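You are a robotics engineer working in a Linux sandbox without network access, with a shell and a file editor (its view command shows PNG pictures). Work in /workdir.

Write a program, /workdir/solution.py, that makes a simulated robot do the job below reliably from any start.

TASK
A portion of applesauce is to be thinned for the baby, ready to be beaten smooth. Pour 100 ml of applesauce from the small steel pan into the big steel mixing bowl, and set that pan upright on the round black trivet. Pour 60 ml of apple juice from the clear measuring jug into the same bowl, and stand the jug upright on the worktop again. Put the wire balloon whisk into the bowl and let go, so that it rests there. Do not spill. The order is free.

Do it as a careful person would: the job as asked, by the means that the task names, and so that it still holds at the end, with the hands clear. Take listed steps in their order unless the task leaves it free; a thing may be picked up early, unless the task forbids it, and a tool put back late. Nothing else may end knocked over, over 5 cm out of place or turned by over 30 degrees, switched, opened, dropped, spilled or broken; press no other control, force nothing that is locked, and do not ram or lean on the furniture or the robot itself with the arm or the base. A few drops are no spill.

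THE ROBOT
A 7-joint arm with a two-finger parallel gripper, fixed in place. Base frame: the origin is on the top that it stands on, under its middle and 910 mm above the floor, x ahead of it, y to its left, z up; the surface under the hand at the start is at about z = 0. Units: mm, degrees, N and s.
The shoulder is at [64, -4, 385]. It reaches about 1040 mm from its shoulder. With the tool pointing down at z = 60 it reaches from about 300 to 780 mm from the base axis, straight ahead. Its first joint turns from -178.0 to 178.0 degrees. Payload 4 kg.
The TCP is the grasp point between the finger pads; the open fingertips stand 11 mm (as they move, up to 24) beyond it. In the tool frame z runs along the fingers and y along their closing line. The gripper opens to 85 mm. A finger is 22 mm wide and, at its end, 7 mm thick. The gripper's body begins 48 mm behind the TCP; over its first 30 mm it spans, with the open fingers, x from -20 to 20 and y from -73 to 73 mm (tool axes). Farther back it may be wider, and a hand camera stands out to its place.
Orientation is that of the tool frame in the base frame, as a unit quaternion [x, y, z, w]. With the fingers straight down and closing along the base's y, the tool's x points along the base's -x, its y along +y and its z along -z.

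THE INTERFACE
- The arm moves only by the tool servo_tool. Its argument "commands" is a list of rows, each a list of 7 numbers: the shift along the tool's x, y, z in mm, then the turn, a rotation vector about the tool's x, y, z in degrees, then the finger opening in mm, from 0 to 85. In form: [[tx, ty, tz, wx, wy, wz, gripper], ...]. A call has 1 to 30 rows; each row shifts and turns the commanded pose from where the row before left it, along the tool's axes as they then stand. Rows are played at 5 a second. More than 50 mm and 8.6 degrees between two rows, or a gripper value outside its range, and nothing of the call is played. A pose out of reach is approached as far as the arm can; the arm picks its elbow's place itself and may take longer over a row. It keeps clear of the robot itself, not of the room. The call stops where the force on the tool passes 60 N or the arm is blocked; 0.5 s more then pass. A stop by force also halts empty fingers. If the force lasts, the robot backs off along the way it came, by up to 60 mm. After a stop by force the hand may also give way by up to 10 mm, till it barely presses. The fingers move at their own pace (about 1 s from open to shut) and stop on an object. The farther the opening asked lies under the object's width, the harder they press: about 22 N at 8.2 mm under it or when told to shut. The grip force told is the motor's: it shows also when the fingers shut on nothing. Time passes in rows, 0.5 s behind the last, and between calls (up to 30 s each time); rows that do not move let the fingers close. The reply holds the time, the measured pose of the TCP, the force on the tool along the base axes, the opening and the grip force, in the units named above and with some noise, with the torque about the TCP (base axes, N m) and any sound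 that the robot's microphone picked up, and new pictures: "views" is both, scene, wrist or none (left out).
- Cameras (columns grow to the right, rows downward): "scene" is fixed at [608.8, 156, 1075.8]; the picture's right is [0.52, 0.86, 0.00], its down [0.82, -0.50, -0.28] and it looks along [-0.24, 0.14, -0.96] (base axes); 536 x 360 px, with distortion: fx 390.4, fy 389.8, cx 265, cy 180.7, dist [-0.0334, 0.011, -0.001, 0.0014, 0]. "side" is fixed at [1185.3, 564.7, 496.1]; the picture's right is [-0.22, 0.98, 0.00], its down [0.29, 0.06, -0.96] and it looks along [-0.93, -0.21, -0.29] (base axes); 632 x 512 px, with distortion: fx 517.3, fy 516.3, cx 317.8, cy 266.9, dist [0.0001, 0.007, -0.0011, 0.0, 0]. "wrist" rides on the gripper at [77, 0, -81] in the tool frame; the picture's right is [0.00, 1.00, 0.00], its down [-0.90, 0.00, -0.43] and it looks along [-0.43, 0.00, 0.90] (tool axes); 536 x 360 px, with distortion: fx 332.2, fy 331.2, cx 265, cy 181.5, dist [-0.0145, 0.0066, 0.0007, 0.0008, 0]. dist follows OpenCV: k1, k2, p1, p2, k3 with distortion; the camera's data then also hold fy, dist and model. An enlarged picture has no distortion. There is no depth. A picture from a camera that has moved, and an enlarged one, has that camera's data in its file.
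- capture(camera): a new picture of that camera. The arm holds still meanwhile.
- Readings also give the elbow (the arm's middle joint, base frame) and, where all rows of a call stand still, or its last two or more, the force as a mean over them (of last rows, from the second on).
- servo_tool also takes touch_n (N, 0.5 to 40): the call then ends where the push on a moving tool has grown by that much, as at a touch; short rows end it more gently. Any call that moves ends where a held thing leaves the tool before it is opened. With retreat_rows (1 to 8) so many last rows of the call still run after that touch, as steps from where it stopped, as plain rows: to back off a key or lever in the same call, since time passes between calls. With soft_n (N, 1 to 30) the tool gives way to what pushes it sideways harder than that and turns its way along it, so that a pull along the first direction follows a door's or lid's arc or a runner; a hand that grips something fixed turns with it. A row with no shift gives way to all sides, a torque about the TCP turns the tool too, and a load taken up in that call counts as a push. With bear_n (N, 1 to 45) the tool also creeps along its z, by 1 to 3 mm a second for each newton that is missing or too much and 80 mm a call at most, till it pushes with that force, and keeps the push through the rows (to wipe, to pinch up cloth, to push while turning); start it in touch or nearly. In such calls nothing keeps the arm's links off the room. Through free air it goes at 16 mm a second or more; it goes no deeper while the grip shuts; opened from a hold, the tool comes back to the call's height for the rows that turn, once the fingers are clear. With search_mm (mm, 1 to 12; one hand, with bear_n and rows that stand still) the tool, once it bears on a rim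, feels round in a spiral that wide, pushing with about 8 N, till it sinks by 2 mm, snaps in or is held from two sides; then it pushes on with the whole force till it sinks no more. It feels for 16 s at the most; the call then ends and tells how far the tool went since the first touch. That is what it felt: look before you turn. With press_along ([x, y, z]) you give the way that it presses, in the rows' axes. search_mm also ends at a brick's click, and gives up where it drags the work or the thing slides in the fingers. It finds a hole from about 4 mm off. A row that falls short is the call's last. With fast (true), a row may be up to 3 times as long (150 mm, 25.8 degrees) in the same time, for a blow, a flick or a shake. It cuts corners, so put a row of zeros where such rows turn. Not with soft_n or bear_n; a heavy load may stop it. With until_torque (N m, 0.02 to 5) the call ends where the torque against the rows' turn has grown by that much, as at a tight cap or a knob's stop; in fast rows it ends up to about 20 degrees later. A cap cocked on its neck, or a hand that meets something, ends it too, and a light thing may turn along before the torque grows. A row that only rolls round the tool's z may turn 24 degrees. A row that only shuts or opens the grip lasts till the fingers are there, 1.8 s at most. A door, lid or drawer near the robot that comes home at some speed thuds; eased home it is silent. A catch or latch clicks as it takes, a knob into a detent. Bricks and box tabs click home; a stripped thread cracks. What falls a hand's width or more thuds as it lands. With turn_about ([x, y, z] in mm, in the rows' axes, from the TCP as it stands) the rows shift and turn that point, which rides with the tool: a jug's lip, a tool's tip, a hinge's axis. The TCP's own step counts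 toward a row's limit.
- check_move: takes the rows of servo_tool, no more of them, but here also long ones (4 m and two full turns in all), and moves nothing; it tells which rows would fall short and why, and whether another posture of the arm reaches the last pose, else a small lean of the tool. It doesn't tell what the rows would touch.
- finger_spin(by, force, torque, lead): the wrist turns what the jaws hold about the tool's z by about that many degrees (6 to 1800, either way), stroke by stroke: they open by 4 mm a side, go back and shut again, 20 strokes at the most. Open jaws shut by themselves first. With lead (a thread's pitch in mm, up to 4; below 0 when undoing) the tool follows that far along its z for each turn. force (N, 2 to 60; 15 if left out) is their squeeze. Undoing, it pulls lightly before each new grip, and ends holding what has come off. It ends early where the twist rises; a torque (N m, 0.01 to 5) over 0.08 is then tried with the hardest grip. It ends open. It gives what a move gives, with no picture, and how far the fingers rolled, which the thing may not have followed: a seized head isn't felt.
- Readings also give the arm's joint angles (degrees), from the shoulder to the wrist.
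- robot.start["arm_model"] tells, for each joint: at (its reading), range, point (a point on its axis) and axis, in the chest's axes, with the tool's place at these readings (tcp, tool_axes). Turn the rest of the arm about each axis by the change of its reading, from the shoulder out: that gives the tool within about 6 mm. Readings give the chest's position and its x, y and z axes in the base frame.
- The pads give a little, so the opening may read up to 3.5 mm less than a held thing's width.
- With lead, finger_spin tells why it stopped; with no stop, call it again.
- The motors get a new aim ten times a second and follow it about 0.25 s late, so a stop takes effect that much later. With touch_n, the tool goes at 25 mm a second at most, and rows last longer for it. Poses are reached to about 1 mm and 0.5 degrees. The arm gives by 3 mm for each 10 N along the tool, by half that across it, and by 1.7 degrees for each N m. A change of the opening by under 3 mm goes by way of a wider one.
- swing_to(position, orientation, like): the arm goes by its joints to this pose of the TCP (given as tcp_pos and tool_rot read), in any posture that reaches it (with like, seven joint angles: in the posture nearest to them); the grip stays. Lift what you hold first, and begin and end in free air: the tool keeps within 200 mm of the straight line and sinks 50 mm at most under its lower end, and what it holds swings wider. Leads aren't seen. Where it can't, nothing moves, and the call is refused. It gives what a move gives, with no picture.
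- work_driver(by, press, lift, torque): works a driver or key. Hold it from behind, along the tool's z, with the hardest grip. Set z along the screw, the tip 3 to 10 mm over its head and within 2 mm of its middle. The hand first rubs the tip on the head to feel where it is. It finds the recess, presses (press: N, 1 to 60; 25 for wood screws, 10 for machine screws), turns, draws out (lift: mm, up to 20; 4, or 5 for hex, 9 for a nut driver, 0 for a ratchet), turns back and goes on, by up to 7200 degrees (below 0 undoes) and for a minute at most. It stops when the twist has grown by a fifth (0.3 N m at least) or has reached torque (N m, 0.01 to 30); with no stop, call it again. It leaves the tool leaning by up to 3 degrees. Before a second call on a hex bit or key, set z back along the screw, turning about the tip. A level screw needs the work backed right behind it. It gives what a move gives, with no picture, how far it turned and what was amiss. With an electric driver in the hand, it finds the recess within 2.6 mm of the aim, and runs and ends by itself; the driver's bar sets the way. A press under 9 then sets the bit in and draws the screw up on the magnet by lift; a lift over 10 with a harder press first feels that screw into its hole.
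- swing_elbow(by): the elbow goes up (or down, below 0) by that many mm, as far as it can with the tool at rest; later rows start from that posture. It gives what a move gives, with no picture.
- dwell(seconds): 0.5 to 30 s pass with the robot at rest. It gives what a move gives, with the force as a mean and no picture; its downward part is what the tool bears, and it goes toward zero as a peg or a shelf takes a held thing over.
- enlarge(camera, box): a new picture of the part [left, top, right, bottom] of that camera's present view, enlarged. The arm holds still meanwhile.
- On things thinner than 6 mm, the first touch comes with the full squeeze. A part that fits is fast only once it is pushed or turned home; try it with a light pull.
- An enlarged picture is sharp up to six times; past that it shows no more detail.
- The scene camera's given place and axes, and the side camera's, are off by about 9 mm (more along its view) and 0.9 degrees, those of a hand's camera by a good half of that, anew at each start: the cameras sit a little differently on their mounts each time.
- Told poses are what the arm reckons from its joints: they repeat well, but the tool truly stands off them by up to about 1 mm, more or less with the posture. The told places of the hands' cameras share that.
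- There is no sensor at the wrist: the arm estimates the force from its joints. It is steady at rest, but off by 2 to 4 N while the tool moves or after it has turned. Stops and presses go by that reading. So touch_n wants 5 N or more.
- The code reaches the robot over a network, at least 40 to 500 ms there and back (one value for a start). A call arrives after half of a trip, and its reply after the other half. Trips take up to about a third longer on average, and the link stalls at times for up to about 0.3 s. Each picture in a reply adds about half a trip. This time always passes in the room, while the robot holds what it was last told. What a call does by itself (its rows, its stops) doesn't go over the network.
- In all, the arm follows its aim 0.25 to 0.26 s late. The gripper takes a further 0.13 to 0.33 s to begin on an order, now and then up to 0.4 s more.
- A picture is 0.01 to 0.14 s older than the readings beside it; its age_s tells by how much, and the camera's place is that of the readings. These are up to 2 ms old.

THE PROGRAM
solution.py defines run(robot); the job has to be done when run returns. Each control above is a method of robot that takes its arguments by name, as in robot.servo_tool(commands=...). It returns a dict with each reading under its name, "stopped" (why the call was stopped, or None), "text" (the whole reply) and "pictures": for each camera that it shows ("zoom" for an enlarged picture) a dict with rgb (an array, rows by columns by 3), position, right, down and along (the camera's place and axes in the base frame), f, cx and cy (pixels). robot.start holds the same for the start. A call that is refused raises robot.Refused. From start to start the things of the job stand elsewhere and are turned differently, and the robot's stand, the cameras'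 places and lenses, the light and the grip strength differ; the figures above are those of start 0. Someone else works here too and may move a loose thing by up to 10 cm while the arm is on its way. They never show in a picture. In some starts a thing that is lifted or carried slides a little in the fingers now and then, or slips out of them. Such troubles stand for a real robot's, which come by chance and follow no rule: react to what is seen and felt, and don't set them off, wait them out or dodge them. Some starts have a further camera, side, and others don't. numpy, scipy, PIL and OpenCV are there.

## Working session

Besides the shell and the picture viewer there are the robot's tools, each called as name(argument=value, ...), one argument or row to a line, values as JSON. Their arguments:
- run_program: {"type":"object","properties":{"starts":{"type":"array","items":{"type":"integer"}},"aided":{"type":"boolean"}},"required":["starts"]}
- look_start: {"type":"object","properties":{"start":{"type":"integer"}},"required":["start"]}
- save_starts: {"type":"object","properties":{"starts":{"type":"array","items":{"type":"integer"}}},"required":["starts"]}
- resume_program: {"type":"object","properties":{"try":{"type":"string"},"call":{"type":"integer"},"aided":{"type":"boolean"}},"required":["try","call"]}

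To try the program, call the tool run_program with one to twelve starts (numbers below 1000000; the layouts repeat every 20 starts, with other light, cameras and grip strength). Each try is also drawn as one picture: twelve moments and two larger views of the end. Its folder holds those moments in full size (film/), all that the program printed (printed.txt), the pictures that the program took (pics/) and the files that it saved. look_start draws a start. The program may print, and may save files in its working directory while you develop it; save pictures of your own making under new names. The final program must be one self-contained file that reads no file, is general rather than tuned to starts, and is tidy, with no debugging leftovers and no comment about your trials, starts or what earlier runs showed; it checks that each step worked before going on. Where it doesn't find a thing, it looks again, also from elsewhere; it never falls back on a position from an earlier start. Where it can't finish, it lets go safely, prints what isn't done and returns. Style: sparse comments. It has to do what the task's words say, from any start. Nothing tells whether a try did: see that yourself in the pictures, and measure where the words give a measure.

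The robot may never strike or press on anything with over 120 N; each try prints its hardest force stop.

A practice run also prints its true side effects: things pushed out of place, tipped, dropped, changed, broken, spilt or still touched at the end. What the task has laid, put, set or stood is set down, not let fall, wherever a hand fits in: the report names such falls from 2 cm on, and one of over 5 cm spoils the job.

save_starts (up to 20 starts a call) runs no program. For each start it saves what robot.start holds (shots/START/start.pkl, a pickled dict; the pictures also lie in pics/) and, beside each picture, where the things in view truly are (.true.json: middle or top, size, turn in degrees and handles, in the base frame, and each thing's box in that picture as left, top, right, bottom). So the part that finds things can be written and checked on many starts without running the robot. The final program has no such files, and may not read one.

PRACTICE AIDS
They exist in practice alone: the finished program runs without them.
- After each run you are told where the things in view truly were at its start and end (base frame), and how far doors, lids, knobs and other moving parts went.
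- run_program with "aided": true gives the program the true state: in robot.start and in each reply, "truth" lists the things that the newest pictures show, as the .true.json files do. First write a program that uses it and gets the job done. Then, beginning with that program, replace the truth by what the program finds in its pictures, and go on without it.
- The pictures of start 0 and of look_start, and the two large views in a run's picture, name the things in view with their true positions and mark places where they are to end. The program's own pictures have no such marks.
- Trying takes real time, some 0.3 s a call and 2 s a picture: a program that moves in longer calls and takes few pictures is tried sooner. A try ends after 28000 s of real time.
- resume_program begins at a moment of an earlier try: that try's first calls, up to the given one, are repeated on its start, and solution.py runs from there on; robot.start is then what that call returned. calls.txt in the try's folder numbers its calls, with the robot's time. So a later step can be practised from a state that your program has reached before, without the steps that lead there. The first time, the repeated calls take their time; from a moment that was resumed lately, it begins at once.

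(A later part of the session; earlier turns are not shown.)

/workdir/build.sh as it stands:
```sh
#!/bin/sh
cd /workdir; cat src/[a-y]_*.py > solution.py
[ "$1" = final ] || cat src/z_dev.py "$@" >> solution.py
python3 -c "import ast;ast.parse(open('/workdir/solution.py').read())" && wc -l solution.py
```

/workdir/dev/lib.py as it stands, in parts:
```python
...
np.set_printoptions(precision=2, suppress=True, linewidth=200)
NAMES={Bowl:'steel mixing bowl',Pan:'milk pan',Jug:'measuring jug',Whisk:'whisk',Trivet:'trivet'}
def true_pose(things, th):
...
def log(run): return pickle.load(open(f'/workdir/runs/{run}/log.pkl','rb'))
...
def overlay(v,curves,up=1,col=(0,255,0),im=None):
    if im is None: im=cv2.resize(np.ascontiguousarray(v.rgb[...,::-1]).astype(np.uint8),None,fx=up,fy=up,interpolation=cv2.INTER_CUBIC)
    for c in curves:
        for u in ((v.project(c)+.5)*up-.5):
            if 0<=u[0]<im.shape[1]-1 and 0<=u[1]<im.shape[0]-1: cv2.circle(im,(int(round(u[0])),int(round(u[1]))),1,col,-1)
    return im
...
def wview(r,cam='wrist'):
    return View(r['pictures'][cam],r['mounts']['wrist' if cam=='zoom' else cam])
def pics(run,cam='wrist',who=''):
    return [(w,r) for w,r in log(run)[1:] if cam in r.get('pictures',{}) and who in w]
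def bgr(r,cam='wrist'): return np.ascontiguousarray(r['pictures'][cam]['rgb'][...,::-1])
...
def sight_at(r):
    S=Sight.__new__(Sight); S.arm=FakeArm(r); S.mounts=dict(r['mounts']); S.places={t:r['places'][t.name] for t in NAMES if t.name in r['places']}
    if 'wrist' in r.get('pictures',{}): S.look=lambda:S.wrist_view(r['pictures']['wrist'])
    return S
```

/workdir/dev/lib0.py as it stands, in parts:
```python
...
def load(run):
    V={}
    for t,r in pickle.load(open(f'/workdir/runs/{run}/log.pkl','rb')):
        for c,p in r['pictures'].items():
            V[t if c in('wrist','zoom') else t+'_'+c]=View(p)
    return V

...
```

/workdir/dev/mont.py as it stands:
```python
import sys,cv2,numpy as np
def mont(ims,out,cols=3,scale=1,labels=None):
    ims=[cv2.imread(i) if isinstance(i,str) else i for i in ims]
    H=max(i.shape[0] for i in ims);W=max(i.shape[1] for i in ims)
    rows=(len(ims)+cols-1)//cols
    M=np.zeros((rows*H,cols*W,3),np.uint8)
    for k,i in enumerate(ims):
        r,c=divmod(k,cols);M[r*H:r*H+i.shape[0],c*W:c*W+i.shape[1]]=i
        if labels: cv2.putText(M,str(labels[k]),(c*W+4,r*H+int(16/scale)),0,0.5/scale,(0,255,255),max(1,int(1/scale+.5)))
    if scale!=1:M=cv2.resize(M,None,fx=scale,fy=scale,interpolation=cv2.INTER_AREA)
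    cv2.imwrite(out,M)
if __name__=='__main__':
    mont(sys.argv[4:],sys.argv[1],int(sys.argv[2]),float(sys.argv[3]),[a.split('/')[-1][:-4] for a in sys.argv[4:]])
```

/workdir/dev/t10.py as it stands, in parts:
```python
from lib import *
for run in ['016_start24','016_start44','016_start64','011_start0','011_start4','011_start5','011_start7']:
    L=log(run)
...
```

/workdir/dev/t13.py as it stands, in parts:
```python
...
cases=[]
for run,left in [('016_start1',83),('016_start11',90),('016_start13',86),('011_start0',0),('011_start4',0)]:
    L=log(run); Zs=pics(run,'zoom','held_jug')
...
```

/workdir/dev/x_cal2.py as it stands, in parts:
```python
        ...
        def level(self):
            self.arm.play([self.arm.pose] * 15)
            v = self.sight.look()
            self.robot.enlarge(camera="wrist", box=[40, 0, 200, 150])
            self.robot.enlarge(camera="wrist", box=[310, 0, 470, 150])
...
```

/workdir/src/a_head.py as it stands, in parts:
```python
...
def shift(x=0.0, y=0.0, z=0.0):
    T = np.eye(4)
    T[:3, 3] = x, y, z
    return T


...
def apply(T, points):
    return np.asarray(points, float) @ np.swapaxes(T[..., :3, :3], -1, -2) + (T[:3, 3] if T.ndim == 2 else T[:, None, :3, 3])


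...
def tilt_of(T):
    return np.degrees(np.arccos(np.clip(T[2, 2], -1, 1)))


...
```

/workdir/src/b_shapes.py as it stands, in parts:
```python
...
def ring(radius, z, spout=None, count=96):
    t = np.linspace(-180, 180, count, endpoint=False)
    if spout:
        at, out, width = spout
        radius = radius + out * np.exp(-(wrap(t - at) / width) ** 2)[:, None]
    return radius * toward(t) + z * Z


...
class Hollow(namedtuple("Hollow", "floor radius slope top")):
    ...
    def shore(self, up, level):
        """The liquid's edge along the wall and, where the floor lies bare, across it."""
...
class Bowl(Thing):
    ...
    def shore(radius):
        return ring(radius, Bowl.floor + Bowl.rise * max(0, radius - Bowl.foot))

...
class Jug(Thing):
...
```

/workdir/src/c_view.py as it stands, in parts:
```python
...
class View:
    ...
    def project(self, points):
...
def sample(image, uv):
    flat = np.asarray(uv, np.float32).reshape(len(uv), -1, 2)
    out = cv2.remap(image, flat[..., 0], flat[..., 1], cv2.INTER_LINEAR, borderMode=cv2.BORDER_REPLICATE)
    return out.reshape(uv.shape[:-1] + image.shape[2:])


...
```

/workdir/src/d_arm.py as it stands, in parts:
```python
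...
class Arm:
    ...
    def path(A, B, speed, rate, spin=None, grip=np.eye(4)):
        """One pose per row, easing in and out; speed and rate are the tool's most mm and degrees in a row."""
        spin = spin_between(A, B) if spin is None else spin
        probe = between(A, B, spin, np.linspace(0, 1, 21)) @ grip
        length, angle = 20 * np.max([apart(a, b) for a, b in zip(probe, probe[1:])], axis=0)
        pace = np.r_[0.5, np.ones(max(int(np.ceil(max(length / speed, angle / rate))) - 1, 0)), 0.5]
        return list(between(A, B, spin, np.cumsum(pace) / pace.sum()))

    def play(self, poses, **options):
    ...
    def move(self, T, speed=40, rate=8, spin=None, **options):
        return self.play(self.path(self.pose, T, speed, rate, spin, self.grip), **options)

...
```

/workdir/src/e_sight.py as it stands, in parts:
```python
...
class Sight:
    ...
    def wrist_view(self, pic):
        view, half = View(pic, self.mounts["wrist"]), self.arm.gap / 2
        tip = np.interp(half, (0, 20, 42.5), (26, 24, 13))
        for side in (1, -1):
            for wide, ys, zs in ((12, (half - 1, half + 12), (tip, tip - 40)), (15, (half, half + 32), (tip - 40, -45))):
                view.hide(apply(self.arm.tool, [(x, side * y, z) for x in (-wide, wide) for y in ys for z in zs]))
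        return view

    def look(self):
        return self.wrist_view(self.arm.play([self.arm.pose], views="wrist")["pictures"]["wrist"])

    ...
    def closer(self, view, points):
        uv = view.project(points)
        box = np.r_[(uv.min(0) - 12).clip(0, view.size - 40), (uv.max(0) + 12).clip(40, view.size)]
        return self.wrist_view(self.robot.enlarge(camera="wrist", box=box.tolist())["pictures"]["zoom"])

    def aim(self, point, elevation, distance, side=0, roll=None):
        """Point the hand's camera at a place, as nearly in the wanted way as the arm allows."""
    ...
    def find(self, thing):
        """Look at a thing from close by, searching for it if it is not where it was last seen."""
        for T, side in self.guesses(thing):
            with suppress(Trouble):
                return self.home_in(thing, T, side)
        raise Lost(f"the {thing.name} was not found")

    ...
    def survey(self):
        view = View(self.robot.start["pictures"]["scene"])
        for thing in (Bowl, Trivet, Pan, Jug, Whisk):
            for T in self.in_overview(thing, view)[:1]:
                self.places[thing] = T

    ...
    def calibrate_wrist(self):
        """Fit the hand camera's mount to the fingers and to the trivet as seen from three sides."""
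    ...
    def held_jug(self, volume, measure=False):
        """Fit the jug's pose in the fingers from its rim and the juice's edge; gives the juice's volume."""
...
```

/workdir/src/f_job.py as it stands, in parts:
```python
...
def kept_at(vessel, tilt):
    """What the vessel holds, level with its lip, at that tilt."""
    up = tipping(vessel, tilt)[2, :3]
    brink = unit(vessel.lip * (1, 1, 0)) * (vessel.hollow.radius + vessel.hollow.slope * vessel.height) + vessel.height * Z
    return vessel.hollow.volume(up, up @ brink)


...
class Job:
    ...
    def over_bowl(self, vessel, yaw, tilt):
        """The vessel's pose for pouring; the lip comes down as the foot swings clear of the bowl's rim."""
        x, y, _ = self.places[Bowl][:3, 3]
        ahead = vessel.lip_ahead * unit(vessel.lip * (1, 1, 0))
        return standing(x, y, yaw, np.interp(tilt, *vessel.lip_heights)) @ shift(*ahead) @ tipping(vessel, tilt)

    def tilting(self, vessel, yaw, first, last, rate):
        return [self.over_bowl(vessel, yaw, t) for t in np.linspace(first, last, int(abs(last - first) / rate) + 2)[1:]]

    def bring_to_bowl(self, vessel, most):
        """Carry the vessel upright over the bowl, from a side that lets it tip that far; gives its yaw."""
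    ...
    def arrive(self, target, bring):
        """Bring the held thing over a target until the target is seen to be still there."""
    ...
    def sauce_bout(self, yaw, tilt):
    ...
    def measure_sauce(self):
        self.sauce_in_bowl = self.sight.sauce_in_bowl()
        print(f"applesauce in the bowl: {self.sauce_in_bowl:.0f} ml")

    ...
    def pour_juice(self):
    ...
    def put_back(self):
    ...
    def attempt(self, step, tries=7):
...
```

View /tmp/m.png

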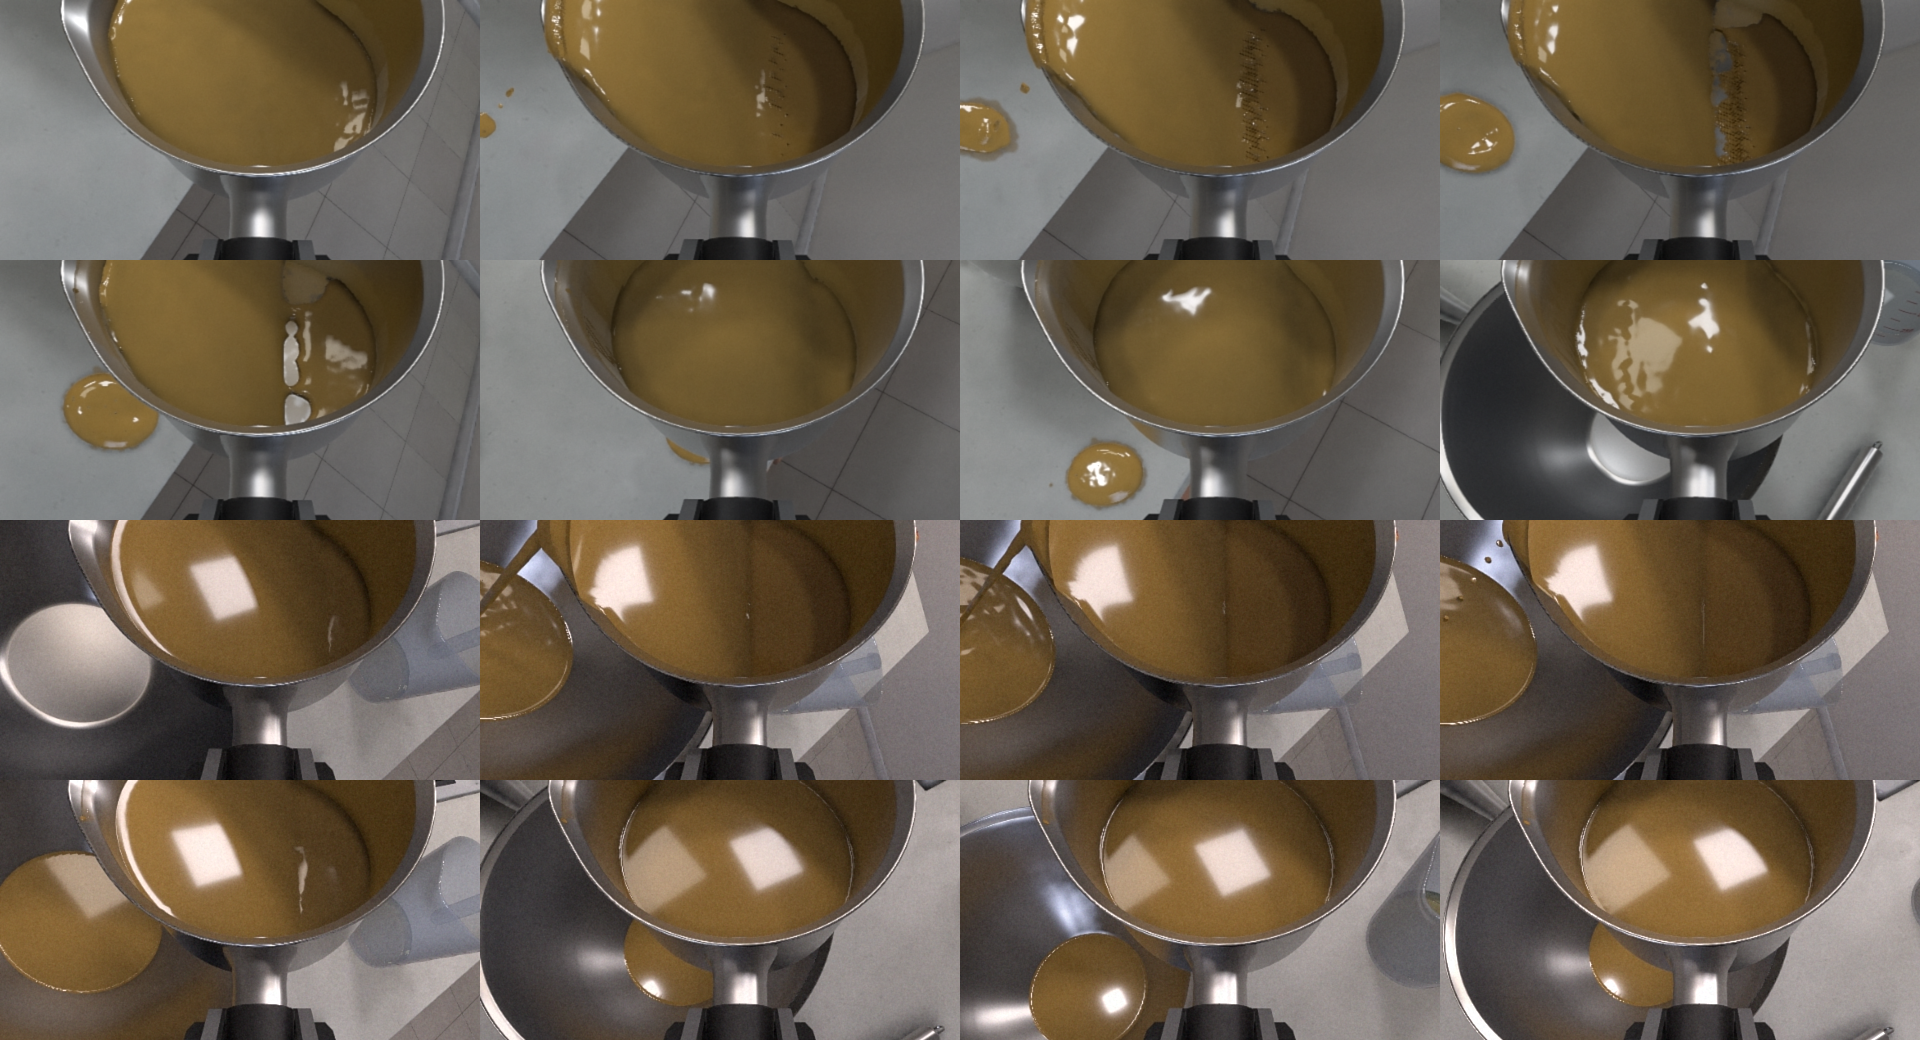

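```bash
cd /workdir/dev; cat > t20.py <<'E'
from lib import *
ims=[];strips=[]
for run in ['016_start1','016_start11','016_start13','016_start16','016_start24','016_start44']:
    print(run,[l.strip() for l in open(f'/workdir/runs/{run}/out.txt') if not l.startswith(' ')])
    Zs=[(w,r) for w,r in pics(run,'zoom') if 'pool' in w]
    if len(Zs)<2: continue
    w,r=Zs[-1]; v=wview(r,'zoom'); bowl=r['places']['mixing bowl']
    radii=np.arange(44,70,0.1)
    im=sample(v.rgb,v.project(apply(bowl,[ring(x,Bowl.floor+Bowl.rise*max(0,x-50),count=720) for x in radii])))[...,::-1].astype(np.uint8).copy()
    for x in (50,55,60,65): cv2.line(im,(0,int((x-44)*10)),(25,int((x-44)*10)),(0,255,0)); cv2.line(im,(350,int((x-44)*10)),(370,int((x-44)*10)),(0,255,0)); cv2.putText(im,str(x),(28,int((x-44)*10)+4),0,0.4,(0,255,0))
    strips.append(np.hstack([im,cv2.resize(bgr(r,'zoom'),(300,260))]))
cv2.imwrite('/tmp/m.png',np.vstack(strips))
E
python3 t20.py
```

```text
016_start1 ['apple juice in the bowl: 42 ml', 'apple juice in the bowl: 56 ml', 'apple juice in the bowl: 59 ml', 'before 140.15175253680357 left 80.96367648287774', 'end 64 149.7']
016_start11 ['apple juice in the bowl: 32 ml', 'apple juice in the bowl: 51 ml', 'apple juice in the bowl: 58 ml', 'before 147.3011484671414 left 88.86362318322834', 'end 64 156.5']
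016_start13 ['apple juice in the bowl: 32 ml', 'apple juice in the bowl: 48 ml', 'apple juice in the bowl: 60 ml', 'before 145.34251238713972 left 84.86939953417868', 'end 64 150.2']
016_start16 ['end 32 96.5']
016_start24 ['tilt 47 135.36336375508293', 'tilt 52 159.86412249017988', 'end 63 162.3']
016_start44 ['tilt 45 13.452053911730793', 'tilt 50 152.69534079349938', 'tilt 55 184.00121450213817', 'tilt 58 201.99539811081561', 'end 91 214.6']
```

View /tmp/m.png

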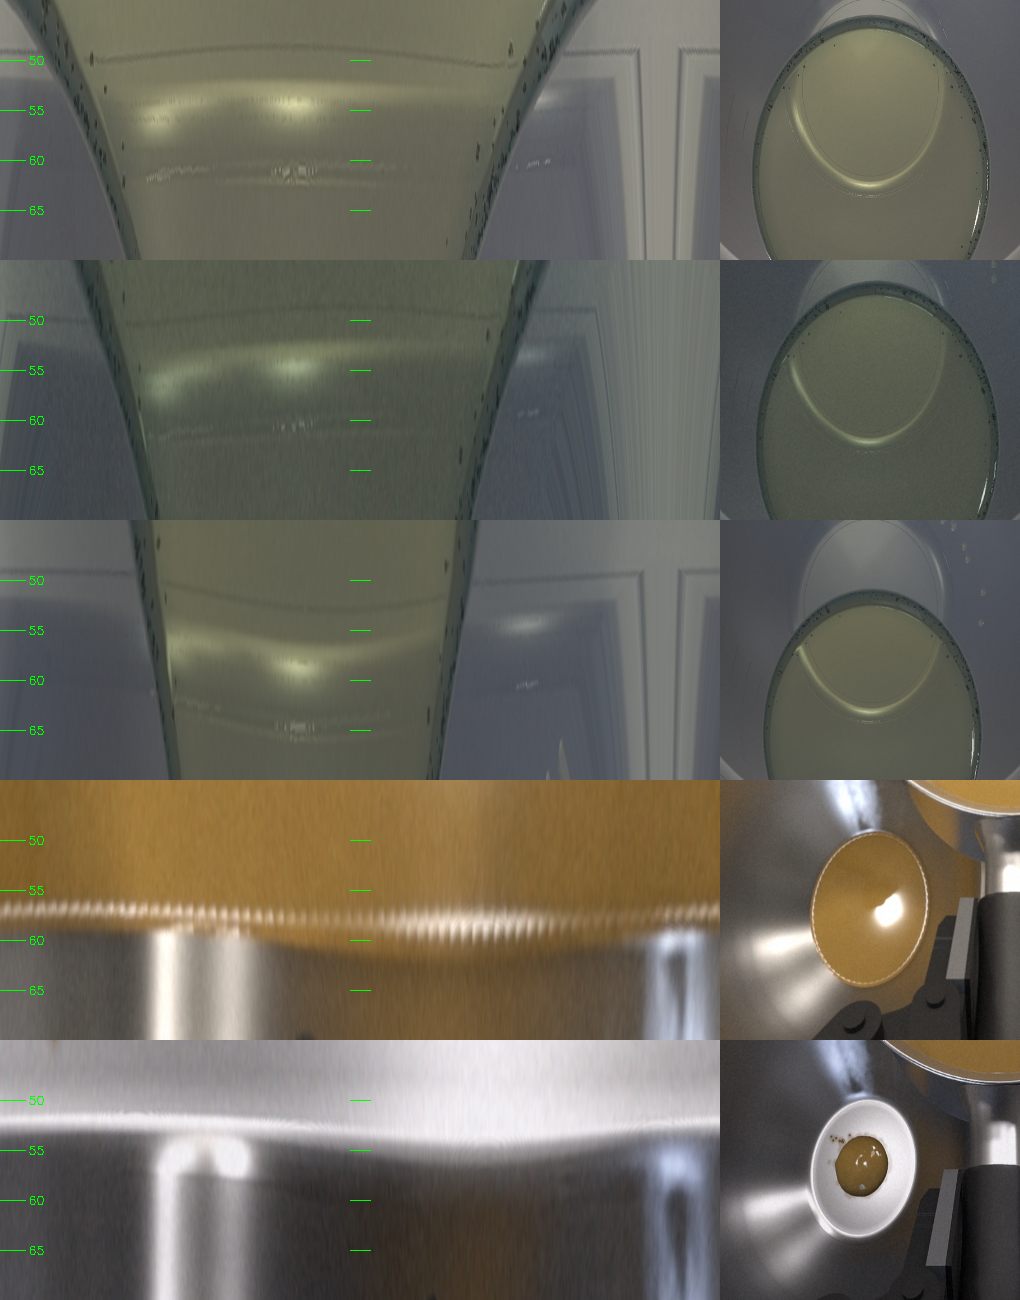

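```bash
cd /workdir; cat > dev/x_cal3.py <<'E'


PLAN = {526.3: (0, 60), 662.7: (0, 100), 503.3: (0, 150), 709.3: (0, 85), 673.6: (51, 50), 523.4: (52, 50), 409.9: (49, 60)}
def make_job(spy):
    tilt, juice = PLAN[round(float(spy.start['pictures']['scene']['position'][0]), 1)]
    global JUICE_ML
    JUICE_ML = juice
    class Cal(Job):
        def dump(self, vessel, most, away):
            real = self.places[Bowl]
            self.places[Bowl] = shift(160 * away, -230 * away) @ real
            yaw = self.bring_to_bowl(vessel, most)
            self.arm.move(self.over_bowl(vessel, yaw, 0), speed=20, rate=3)
            self.arm.play(self.tilting(vessel, yaw, 0, 60, 4) + self.tilting(vessel, yaw, 60, most, 1.5))
            self.arm.play([self.arm.pose] * 20)
            self.arm.play(self.tilting(vessel, yaw, most, 0, 6))
            self.places[Bowl] = real
        def pool(self):
            bowl = self.places[Bowl]
            for elevation in (88, 60):
                self.sight.aim(apply(bowl, 10 * Z), elevation, 330)
                self.arm.play([self.arm.pose] * 5)
                self.sight.closer(self.sight.look(), apply(bowl, ring(75, 20)))
        def run(self):
            S, arm = self.sight, self.arm
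            S.survey()
            S.calibrate_wrist()
            S.find(Bowl)
            if tilt:
                self.attempt(self.take_pan)
                yaw = self.arrive(Bowl, lambda: self.bring_to_bowl(Pan, 68))
                self.sauce_bout(yaw, tilt)
                self.arm.move(self.over_bowl(Pan, yaw, 0) @ shift(-45, 80, 10), speed=20, rate=3)
                self.measure_sauce()
                self.put_back()
            if tilt or juice == 60:
                self.pool()
            self.attempt(self.take_jug)
            if juice < 150:
                self.pour_juice()
                print('before', self.juice_before, 'left', self.juice_left)
            if not tilt:
                self.dump(Jug, 104, juice < 150)
            self.put_back()
            self.pool()
    return Cal(spy)
E
./build.sh dev/x_cal3.py
```

```text
1594 solution.py
```

run_program(
  starts=[102,105,110,112,114,117,118],
  aided=true,
)

```text
start 102: the program ran to its end; ended at 227 s after 91 calls; force stops 0; side effects: spilled 92 ml or g; something was spilt; picture: runs/020_start102/film.png
truly, at the start (base frame, mm): milk pan middle [406.0, -24.0, 49.0], turned -103.0 degrees; steel mixing bowl middle [310.0, 390.0, 63.0], turned -90.0 degrees; trivet top [130.0, 610.0, 18.0], turned -90.0 degrees; measuring jug middle [407.0, 702.0, 73.0], turned -22.0 degrees; main worktop top [110.0, 114.0, 0.0], turned -90.0 degrees; whisk middle [510.0, 420.0, 27.0], turned -90.0 degrees; potato masher middle [-76.0, 500.0, 29.0], turned -90.0 degrees; hand blender middle [-9.0, 279.0, 30.0], turned 112.0 degrees; blender button middle [-130.0, 231.0, 58.0], slid to -0.0 (shut 0.0, open 3.0); blender rotor middle [157.0, 346.0, 32.0], turned to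 0.0 degrees (shut 0.0, open 360.0); trivet middle [130.0, 610.0, 9.0], turned -90.0 degrees
truly, at the end (base frame, mm): milk pan middle [406.0, -24.0, 49.0], turned -103.0 degrees; steel mixing bowl middle [310.0, 390.0, 63.0], turned -90.0 degrees; trivet top [130.0, 610.0, 18.0], turned -90.0 degrees; measuring jug middle [364.0, 609.0, 73.0], turned -74.0 degrees; main worktop top [110.0, 114.0, 0.0], turned -90.0 degrees; whisk middle [510.0, 420.0, 27.0], turned -90.0 degrees; blender rotor middle [157.0, 346.0, 32.0], turned to 0.0 degrees (shut 0.0, open 360.0); blender plug middle [220.0, 53.0, 69.0], turned 180.0 degrees; hand blender middle [-9.0, 279.0, 30.0], turned 112.0 degrees; trivet middle [130.0, 610.0, 9.0], turned -90.0 degrees; potato masher middle [-76.0, 500.0, 29.0], turned -90.0 degrees; blender button middle [-130.0, 231.0, 58.0], slid to -0.0 (shut 0.0, open 3.0)
truly, parts that move: blender button slides from 0 (shut) to 3 (open) mm: -0 at the start, -0 to -0 on the way, -0 at the end; blender rotor turns from 0 (shut) to 360 (open) degrees: 0 at the start, 0 to 0 on the way, 0 at the end; front right burner knob turns from 0 (shut) to 245 (open) degrees: 230 at the start, 230 to 230 on the way, 230 at the end; back right burner knob turns from 0 (shut) to 245 (open) degrees: 0 at the start, 0 to 0 on the way, 0 at the end
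apple juice in the bowl: 36 ml
apple juice in the bowl: 58 ml
before 151.57156385390115 left 93.93256460083332
end 91 227.0

start 105: the program ran to its end; ended at 233 s after 82 calls; force stops 0; side effects: spilled 56 ml or g; something was spilt; picture: runs/020_start105/film.png
truly, at the start (base frame, mm): milk pan middle [457.0, 87.0, 49.0], turned -35.0 degrees; steel mixing bowl middle [310.0, 390.0, 63.0], turned -90.0 degrees; trivet top [130.0, 610.0, 18.0], turned -90.0 degrees; measuring jug middle [487.0, 684.0, 73.0], turned 61.0 degrees; main worktop top [110.0, 114.0, 0.0], turned -90.0 degrees; whisk middle [510.0, 420.0, 27.0], turned -90.0 degrees; blender plug middle [220.0, 53.0, 69.0], turned 180.0 degrees
truly, at the end (base frame, mm): milk pan middle [457.0, 87.0, 49.0], turned -35.0 degrees; steel mixing bowl middle [310.0, 390.0, 63.0], turned -90.0 degrees; trivet top [130.0, 610.0, 18.0], turned -90.0 degrees; measuring jug middle [375.0, 607.0, 73.0], turned -155.0 degrees; main worktop top [110.0, 114.0, 0.0], turned -90.0 degrees; whisk middle [510.0, 420.0, 27.0], turned -90.0 degrees; trivet middle [130.0, 610.0, 9.0], turned -90.0 degrees; potato masher middle [-76.0, 500.0, 29.0], turned -90.0 degrees; hand blender middle [-9.0, 279.0, 30.0], turned 112.0 degrees; front right burner knob middle [234.0, 815.0, 16.0], turned to 230.0 degrees (shut 0.0, open 245.0); blender plug middle [220.0, 53.0, 69.0], turned 180.0 degrees
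truly, parts that move: front right burner knob turns from 0 (shut) to 245 (open) degrees: 230 at the start, 230 to 230 on the way, 230 at the end; blender rotor turns from 0 (shut) to 360 (open) degrees: 0 at the start, 0 to 0 on the way, 0 at the end; blender button slides from 0 (shut) to 3 (open) mm: -0 at the start, -0 to -0 on the way, -0 at the end; back right burner knob turns from 0 (shut) to 245 (open) degrees: 0 at the start, 0 to 0 on the way, 0 at the end
apple juice in the bowl: 58 ml
apple juice in the bowl: 71 ml
apple juice in the bowl: 85 ml
before 144.6671334139904 left 59.49822555174697
Traceback (most recent call last):
Refused: it found no way there; nothing moved

During handling of the above exception, another exception occurred:

Traceback (most recent call last):
Refused: it found no way there; nothing moved

The above exception was the direct cause of the following exception:

Traceback (most recent call last):
<run_path>.Trouble: a swing was refused: it found no way there; nothing moved
end 80 232.9

start 110: the program ran to its end; ended at 296 s after 121 calls; force stops 0; side effects: none; picture: runs/020_start110/film.png
truly, at the start (base frame, mm): milk pan middle [430.0, 139.0, 49.0], turned -10.0 degrees; steel mixing bowl middle [310.0, 390.0, 63.0], turned -90.0 degrees; trivet top [130.0, 610.0, 18.0], turned -90.0 degrees; measuring jug middle [380.0, 715.0, 73.0], turned 46.0 degrees; main worktop top [110.0, 114.0, 0.0], turned -90.0 degrees; whisk middle [514.0, 436.0, 27.0], turned -78.0 degrees
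truly, at the end (base frame, mm): milk pan middle [432.0, 139.0, 49.0], turned -9.0 degrees; steel mixing bowl middle [310.0, 390.0, 63.0], turned -90.0 degrees; trivet top [130.0, 610.0, 18.0], turned -90.0 degrees; measuring jug middle [329.0, 617.0, 73.0], turned -78.0 degrees; whisk middle [514.0, 436.0, 27.0], turned -78.0 degrees; blender plug middle [220.0, 53.0, 69.0], turned 180.0 degrees; hand blender middle [-9.0, 279.0, 30.0], turned 112.0 degrees; trivet middle [130.0, 610.0, 9.0], turned -90.0 degrees; potato masher middle [-76.0, 500.0, 29.0], turned -90.0 degrees; blender button middle [-130.0, 231.0, 58.0], slid to -0.0 (shut 0.0, open 3.0)
truly, parts that move: front right burner knob turns from 0 (shut) to 245 (open) degrees: 230 at the start, 230 to 230 on the way, 230 at the end; back right burner knob turns from 0 (shut) to 245 (open) degrees: 0 at the start, 0 to 0 on the way, 0 at the end; blender button slides from 0 (shut) to 3 (open) mm: -0 at the start, -0 to -0 on the way, -0 at the end; blender rotor turns from 0 (shut) to 360 (open) degrees: 0 at the start, 0 to 0 on the way, 0 at the end
applesauce in the bowl: 75 ml
apple juice in the bowl: 39 ml
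apple juice in the bowl: 57 ml
apple juice in the bowl: 63 ml
before 150.68726067990804 left 87.42392375289573
end 121 295.3

start 112: the program ran to its end; ended at 182 s after 65 calls; force stops 0; side effects: none; picture: runs/020_start112/film.png
truly, at the start (base frame, mm): milk pan middle [452.0, 88.0, 49.0], turned -39.0 degrees; steel mixing bowl middle [310.0, 440.0, 63.0], turned -90.0 degrees; trivet top [130.0, 660.0, 18.0], turned -90.0 degrees; measuring jug middle [395.0, 745.0, 73.0], turned 36.0 degrees; main worktop top [110.0, 164.0, 0.0], turned -90.0 degrees; whisk middle [510.0, 470.0, 27.0], turned -90.0 degrees; blender plug middle [220.0, 103.0, 69.0], turned 180.0 degrees
truly, at the end (base frame, mm): milk pan middle [452.0, 88.0, 49.0], turned -39.0 degrees; steel mixing bowl middle [310.0, 440.0, 63.0], turned -90.0 degrees; trivet top [130.0, 660.0, 18.0], turned -90.0 degrees; measuring jug middle [344.0, 660.0, 73.0], turned -75.0 degrees; main worktop top [110.0, 164.0, 0.0], turned -90.0 degrees; whisk middle [510.0, 470.0, 27.0], turned -90.0 degrees; blender plug middle [220.0, 103.0, 69.0], turned 180.0 degrees; hand blender middle [-9.0, 329.0, 30.0], turned 112.0 degrees; trivet middle [130.0, 660.0, 9.0], turned -90.0 degrees; potato masher middle [-76.0, 550.0, 29.0], turned -90.0 degrees; blender button middle [-130.0, 281.0, 58.0], slid to -0.0 (shut 0.0, open 3.0)
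truly, parts that move: front right burner knob turns from 0 (shut) to 245 (open) degrees: 230 at the start, 230 to 230 on the way, 230 at the end; blender button slides from 0 (shut) to 3 (open) mm: -0 at the start, -0 to -0 on the way, -0 at the end; blender rotor turns from 0 (shut) to 360 (open) degrees: 0 at the start, 0 to 0 on the way, 0 at the end; back right burner knob turns from 0 (shut) to 245 (open) degrees: 0 at the start, 0 to 0 on the way, 0 at the end
end 65 181.9

start 114: the program ran to its end; ended at 242 s after 87 calls; force stops 0; side effects: spilled 41 ml or g; something was spilt; picture: runs/020_start114/film.png
truly, at the start (base frame, mm): milk pan middle [424.0, -30.0, 49.0], turned -67.0 degrees; steel mixing bowl middle [310.0, 390.0, 63.0], turned -90.0 degrees; trivet top [130.0, 610.0, 18.0], turned -90.0 degrees; measuring jug middle [441.0, 726.0, 73.0], turned 76.0 degrees; main worktop top [110.0, 114.0, 0.0], turned -90.0 degrees; whisk middle [510.0, 420.0, 27.0], turned -90.0 degrees
truly, at the end (base frame, mm): milk pan middle [424.0, -30.0, 49.0], turned -67.0 degrees; steel mixing bowl middle [310.0, 390.0, 63.0], turned -90.0 degrees; trivet top [130.0, 610.0, 18.0], turned -90.0 degrees; measuring jug middle [336.0, 613.0, 73.0], turned -154.0 degrees; main worktop top [110.0, 114.0, 0.0], turned -90.0 degrees; whisk middle [510.0, 420.0, 27.0], turned -90.0 degrees; trivet middle [130.0, 610.0, 9.0], turned -90.0 degrees; potato masher middle [-76.0, 500.0, 29.0], turned -90.0 degrees; hand blender middle [-9.0, 279.0, 30.0], turned 112.0 degrees; front right burner knob middle [234.0, 815.0, 16.0], turned to 230.0 degrees (shut 0.0, open 245.0); blender plug middle [220.0, 53.0, 69.0], turned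 180.0 degrees
truly, parts that move: front right burner knob turns from 0 (shut) to 245 (open) degrees: 230 at the start, 230 to 230 on the way, 230 at the end; blender button slides from 0 (shut) to 3 (open) mm: -0 at the start, -0 to -0 on the way, -0 at the end; back right burner knob turns from 0 (shut) to 245 (open) degrees: 0 at the start, 0 to 0 on the way, 0 at the end
apple juice in the bowl: 63 ml
apple juice in the bowl: 80 ml
apple juice in the bowl: 94 ml
apple juice in the bowl: 101 ml
before 142.7365998876898 left 41.417284366045735
Traceback (most recent call last):
Refused: it found no way there; nothing moved

During handling of the above exception, another exception occurred:

Traceback (most recent call last):
Refused: it found no way there; nothing moved

The above exception was the direct cause of the following exception:

Traceback (most recent call last):
<run_path>.Trouble: a swing was refused: it found no way there; nothing moved
end 85 241.8

start 117: the program ran to its end; ended at 288 s after 116 calls; force stops 0; side effects: none; picture: runs/020_start117/film.png
truly, at the start (base frame, mm): milk pan middle [424.0, 56.0, 49.0], turned -95.0 degrees; steel mixing bowl middle [310.0, 390.0, 63.0], turned -90.0 degrees; trivet top [130.0, 610.0, 18.0], turned -90.0 degrees; measuring jug middle [414.0, 692.0, 73.0], turned 56.0 degrees; main worktop top [110.0, 114.0, 0.0], turned -90.0 degrees; whisk middle [510.0, 420.0, 27.0], turned -90.0 degrees; blender rotor middle [157.0, 346.0, 32.0], turned to 0.0 degrees (shut 0.0, open 360.0); trivet middle [130.0, 610.0, 9.0], turned -90.0 degrees
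truly, at the end (base frame, mm): milk pan middle [423.0, 55.0, 49.0], turned -95.0 degrees; steel mixing bowl middle [310.0, 390.0, 63.0], turned -90.0 degrees; trivet top [130.0, 610.0, 18.0], turned -90.0 degrees; measuring jug middle [366.0, 598.0, 73.0], turned -80.0 degrees; main worktop top [110.0, 114.0, 0.0], turned -90.0 degrees; whisk middle [510.0, 420.0, 27.0], turned -90.0 degrees; blender rotor middle [157.0, 346.0, 32.0], turned to 0.0 degrees (shut 0.0, open 360.0); blender plug middle [220.0, 53.0, 69.0], turned 180.0 degrees; hand blender middle [-9.0, 279.0, 30.0], turned 112.0 degrees; trivet middle [130.0, 610.0, 9.0], turned -90.0 degrees; potato masher middle [-76.0, 500.0, 29.0], turned -90.0 degrees; blender button middle [-130.0, 231.0, 58.0], slid to -0.0 (shut 0.0, open 3.0)
truly, parts that move: blender rotor turns from 0 (shut) to 360 (open) degrees: 0 at the start, 0 to 0 on the way, 0 at the end; front right burner knob turns from 0 (shut) to 245 (open) degrees: 230 at the start, 230 to 230 on the way, 230 at the end; back right burner knob turns from 0 (shut) to 245 (open) degrees: 0 at the start, 0 to 0 on the way, 0 at the end; blender button slides from 0 (shut) to 3 (open) mm: -0 at the start, -0 to -0 on the way, -0 at the end; dial turns from 0 (shut) to 355 (open) degrees: 0 at the start, 0 to 0 on the way, 0 at the end
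applesauce in the bowl: 94 ml
apple juice in the bowl: 36 ml
apple juice in the bowl: 51 ml
before 151.84427252784923 left 101.19922213903683
end 116 287.6

start 118: the program ran to its end; ended at 288 s after 116 calls; force stops 0; side effects: none; picture: runs/020_start118/film.png
truly, at the start (base frame, mm): milk pan middle [398.0, 28.0, 49.0], turned -70.0 degrees; steel mixing bowl middle [310.0, 390.0, 63.0], turned -90.0 degrees; trivet top [130.0, 610.0, 18.0], turned -90.0 degrees; measuring jug middle [422.0, 709.0, 73.0], turned -24.0 degrees; main worktop top [110.0, 114.0, 0.0], turned -90.0 degrees; whisk middle [510.0, 420.0, 27.0], turned -90.0 degrees
truly, at the end (base frame, mm): milk pan middle [399.0, 29.0, 49.0], turned -70.0 degrees; steel mixing bowl middle [310.0, 390.0, 63.0], turned -90.0 degrees; trivet top [130.0, 610.0, 18.0], turned -90.0 degrees; measuring jug middle [328.0, 615.0, 73.0], turned -118.0 degrees; whisk middle [510.0, 420.0, 27.0], turned -90.0 degrees; blender plug middle [220.0, 53.0, 69.0], turned 180.0 degrees; hand blender middle [-9.0, 279.0, 30.0], turned 112.0 degrees; trivet middle [130.0, 610.0, 9.0], turned -90.0 degrees; potato masher middle [-76.0, 500.0, 29.0], turned -90.0 degrees; blender button middle [-130.0, 231.0, 58.0], slid to -0.0 (shut 0.0, open 3.0)
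truly, parts that move: front right burner knob turns from 0 (shut) to 245 (open) degrees: 230 at the start, 230 to 230 on the way, 230 at the end; blender button slides from 0 (shut) to 3 (open) mm: -0 at the start, -0 to -0 on the way, -0 at the end; dial turns from 0 (shut) to 355 (open) degrees: 0 at the start, 0 to 0 on the way, 0 at the end; back right burner knob turns from 0 (shut) to 245 (open) degrees: 0 at the start, 0 to 0 on the way, 0 at the end
applesauce in the bowl: 106 ml
apple juice in the bowl: 34 ml
apple juice in the bowl: 48 ml
before 151.73444063662498 left 103.82757233184579
end 116 287.7
```

```bash
cd /workdir/dev; cat > t20.py <<'E'
from lib import *
print([(t,round(kept_at(Jug,t))) for t in range(54,80,2)])
strips=[]
for s in (102,112,110,117,118,105,114):
    run=f'020_start{s}'
    Zs=[(w,r) for w,r in pics(run,'zoom') if 'pool' in w]
    for w,r in Zs[::2]:
        v=wview(r,'zoom'); bowl=r['places']['mixing bowl']
        radii=np.arange(48,75,0.1)
        im=sample(v.rgb,v.project(apply(bowl,[ring(x,Bowl.floor+Bowl.rise*max(0,x-50),count=360) for x in radii])))[...,::-1].astype(np.uint8).copy()
        for x in range(50,75):
            for c in (0,90,180,270): cv2.line(im,(c,int((x-48)*10)),(c+(8 if x%5==0 else 3),int((x-48)*10)),(0,255,0))
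            if x%5==0: cv2.putText(im,str(x),(12,int((x-48)*10)+4),0,0.4,(0,255,0))
        z=cv2.resize(bgr(r,'zoom'),(270,270)); cv2.putText(z,f"{s} #{r['n']}",(5,15),0,0.5,(0,255,0))
        strips.append(np.hstack([im,z]))
while len(strips)%3: strips.append(0*strips[0])
cv2.imwrite('/tmp/m.png',np.vstack([np.hstack(strips[k:k+3]) for k in range(0,len(strips),3)]))
E
python3 t20.py; tail -4 ../runs/020_start105/calls.txt | cut -c1-400; grep -B3 Traceback ../runs/020_start105/out.txt | head -5;  tail -4 ../runs/020_start114/calls.txt | cut -c1-400
```

```text
[(54, 516), (56, 471), (58, 426), (60, 382), (62, 340), (64, 299), (66, 259), (68, 222), (70, 187), (72, 154), (74, 123), (76, 94), (78, 68)]
77 227.1 s servo_tool
78 229.2 s servo_tool
79 230.8 s servo_tool
80 232.9 s swing_to
before 144.6671334139904 left 59.49822555174697
  #68 t194 cpu0.2 bring_to_bowl 90 q[  61   44   32   68   -7   82 -123]
  #79 t231 cpu0.0 let_go  q[ 70  40  -6  74   4  66 -51]
Traceback (most recent call last):
--
82 236.1 s servo_tool
83 238.2 s servo_tool
84 239.6 s servo_tool
85 241.8 s swing_to
```

View /tmp/m.png

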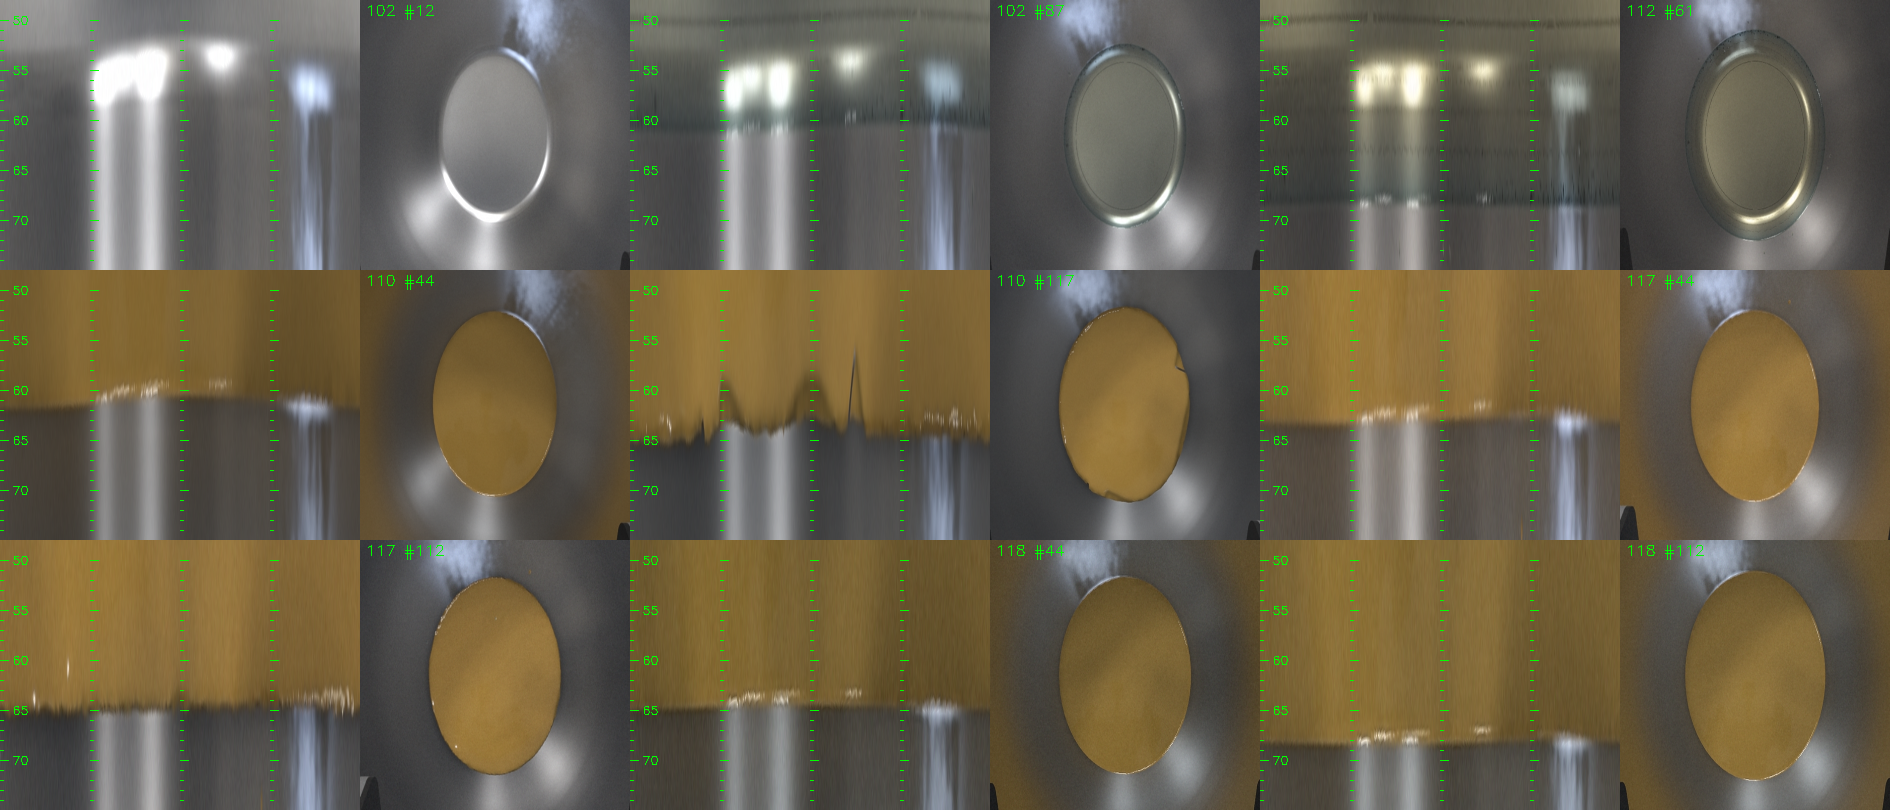

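```bash
cd /workdir/dev; cat > t21.py <<'E'
from lib import *
import os
out=[]
for d in sorted(glob.glob('/workdir/runs/017*')+glob.glob('/workdir/runs/020*')+glob.glob('/workdir/runs/016_start1*')):
    run=os.path.basename(d); L=log(run); vol=150; s=''
    for k,(w,r) in enumerate(L):
        if k and 'zoom' in r.get('pictures',{}) and 'held_jug' in w:
            r0=L[k-1][1]
            S=sight_at(r0); S.closer=lambda *a:S.wrist_view(r['pictures']['zoom'])
            tl=[t.get('tilt',0) for _,q in L[k-5:k] for t in q.get('truth',[]) if 'jug' in t['name']]
            guess=vol if not s else vol-(40 if vol>135 else 12)
            vol=S.held_jug(guess,True)
            s+=f" | {vol:.1f} tilt {tilt_of(S.arm.pose):.1f}/{tl[-1]} max {max(tl)}"
            out.append((run,r0,r,vol))
    print(run,s,flush=True)
pickle.dump(out,open('/tmp/juice.pkl','wb'))
for run in ('020_start105','020_start114'):
    L=log(run)
    for w,r in L[-2:]: print(w,r['joint angles'],r['tcp_pos'],np.array(r['args'].get('like',0)))
E
python3 t21.py
```

```text
016_start1  | 142.3 tilt 55.2/55 max 55 | 102.1 tilt 55.8/56 max 73 | 87.3 tilt 55.4/55 max 74 | 83.7 tilt 55.6/55 max 74
016_start11  | 152.9 tilt 55.5/55 max 55 | 119.1 tilt 54.6/54 max 71 | 100.6 tilt 55.1/55 max 73 | 91.8 tilt 54.6/54 max 73
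016_start13  | 150.9 tilt 55.6/55 max 55 | 117.0 tilt 54.8/54 max 71 | 101.0 tilt 55.0/55 max 73 | 87.6 tilt 54.9/54 max 74
016_start16 
017_start102  | 151.3 tilt 55.0/54 max 54 | 111.4 tilt 55.6/55 max 72 | 93.6 tilt 56.1/56 max 73
017_start103  | 144.2 tilt 54.7/55 max 55 | 91.3 tilt 56.6/57 max 73 | 80.1 tilt 56.2/56 max 74
017_start105  | 141.3 tilt 56.2/56 max 56 | 97.5 tilt 55.8/56 max 74 | 82.2 tilt 55.8/56 max 75
017_start108  | 150.4 tilt 55.6/55 max 55 | 113.2 tilt 55.7/55 max 72 | 91.7 tilt 55.9/55 max 73
017_start109  | 149.9 tilt 54.1/55 max 55 | 90.6 tilt 57.9/57 max 74
017_start110  | 150.6 tilt 55.2/54 max 54 | 112.0 tilt 55.4/55 max 72 | 93.8 tilt 55.9/55 max 73 | 90.9 tilt 56.3/56 max 73
017_start112  | 150.9 tilt 55.4/55 max 55 | 112.0 tilt 55.6/55 max 72 | 92.6 tilt 56.0/55 max 74
017_start114  | 140.1 tilt 57.0/56 max 56 | 104.8 tilt 56.2/56 max 73 | 89.1 tilt 55.5/55 max 74 | 81.1 tilt 56.0/56 max 74
017_start115  | 152.1 tilt 54.6/54 max 54 | 104.9 tilt 56.0/56 max 73 | 95.1 tilt 55.9/56 max 73
017_start117  | 143.7 tilt 54.4/55 max 55 | 96.2 tilt 56.8/57 max 74 | 86.5 tilt 55.8/56 max 74 | 78.0 tilt 55.8/56 max 74
017_start118  | 151.5 tilt 55.9/55 max 55 | 114.8 tilt 55.9/55 max 72 | 95.9 tilt 56.2/56 max 73 | 88.6 tilt 55.6/55 max 73
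017_start119  | 156.3 tilt 54.0/55 max 55 | 108.1 tilt 56.2/56 max 73 | 98.7 tilt 55.6/56 max 73
020_start102  | 151.6 tilt 56.0/55 max 55 | 115.8 tilt 55.5/55 max 72 | 94.0 tilt 56.1/56 max 73
020_start105  | 144.9 tilt 55.4/56 max 56 | 87.5 tilt 56.3/56 max 75 | 73.6 tilt 55.4/56 max 75 | 59.5 tilt 56.0/57 max 77
020_start110  | 150.7 tilt 55.1/54 max 54 | 111.7 tilt 55.8/55 max 72 | 93.8 tilt 55.6/55 max 73 | 88.4 tilt 55.5/55 max 74
020_start112 
020_start114  | 142.7 tilt 56.5/56 max 56 | 79.7 tilt 55.8/56 max 75 | 62.8 tilt 56.0/56 max 77 | 49.2 tilt 55.9/56 max 78 | 41.4 tilt 55.7/56 max 79
020_start117  | 151.8 tilt 55.0/55 max 55 | 115.4 tilt 56.1/56 max 72 | 101.2 tilt 56.1/56 max 72
020_start118  | 151.7 tilt 55.3/55 max 55 | 117.7 tilt 56.0/55 max 72 | 104.0 tilt 56.3/56 max 72
put_back>set_down>let_go>withdraw>move [69.7, 40.1, -5.8, 74.2, 4.1, 65.6, -50.6] [222.8, 533.6, 269.7] 0
pool>aim>swing>swing [81.4, 32.5, 7.4, 96.6, 18.3, 47.8, -73.1] [264.4, 458.6, 247.2] [ 81.19  32.49   6.81  96.75  19.08  47.74 -74.03]
put_back>set_down>let_go>withdraw>move [74.8, 38.8, -4.8, 76.5, 3.4, 64.9, -53.0] [178.3, 533.6, 270.2] 0
pool>aim>swing>swing [83.7, 31.9, 7.3, 97.8, 18.7, 47.5, -75.1] [245.3, 458.8, 247.4] [ 83.65  31.88   7.32  97.85  18.69  47.37 -75.15]
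```

```bash
cd /workdir/dev; cat > t22.py <<'E'
from lib import *
D=pickle.load(open('/tmp/juice.pkl','rb'))
ims=[];seen=set()
for run,r0,r,vol in D:
    if run in seen or run not in ('017_start117','020_start117','017_start114','017_start119','017_start105','017_start112'): continue
    seen.add(run)
    S=sight_at(r0); v=S.wrist_view(r['pictures']['zoom']); S.closer=lambda *a:v
    vol=S.held_jug(150,True); T=S.arm.pose; up=T[2,:3]
    c=Jug.hollow.shore(up,Jug.hollow.level(up,vol))
    im=overlay(v,[apply(T,x[::2]) for x in c]); print(im.shape)
    im=cv2.resize(im,(640,int(640*im.shape[0]/im.shape[1]))); cv2.putText(im,f'{run} {vol:.0f}',(5,15),0,0.5,(0,255,0))
    ims.append(cv2.resize(im,(640,480)))
cv2.imwrite('/tmp/m.png',np.vstack([np.hstack(ims[:3]),np.hstack(ims[3:])]))
E
python3 t22.py
```

```text
(357, 536, 3)
(357, 536, 3)
(357, 536, 3)
(357, 536, 3)
(357, 536, 3)
(357, 536, 3)
```

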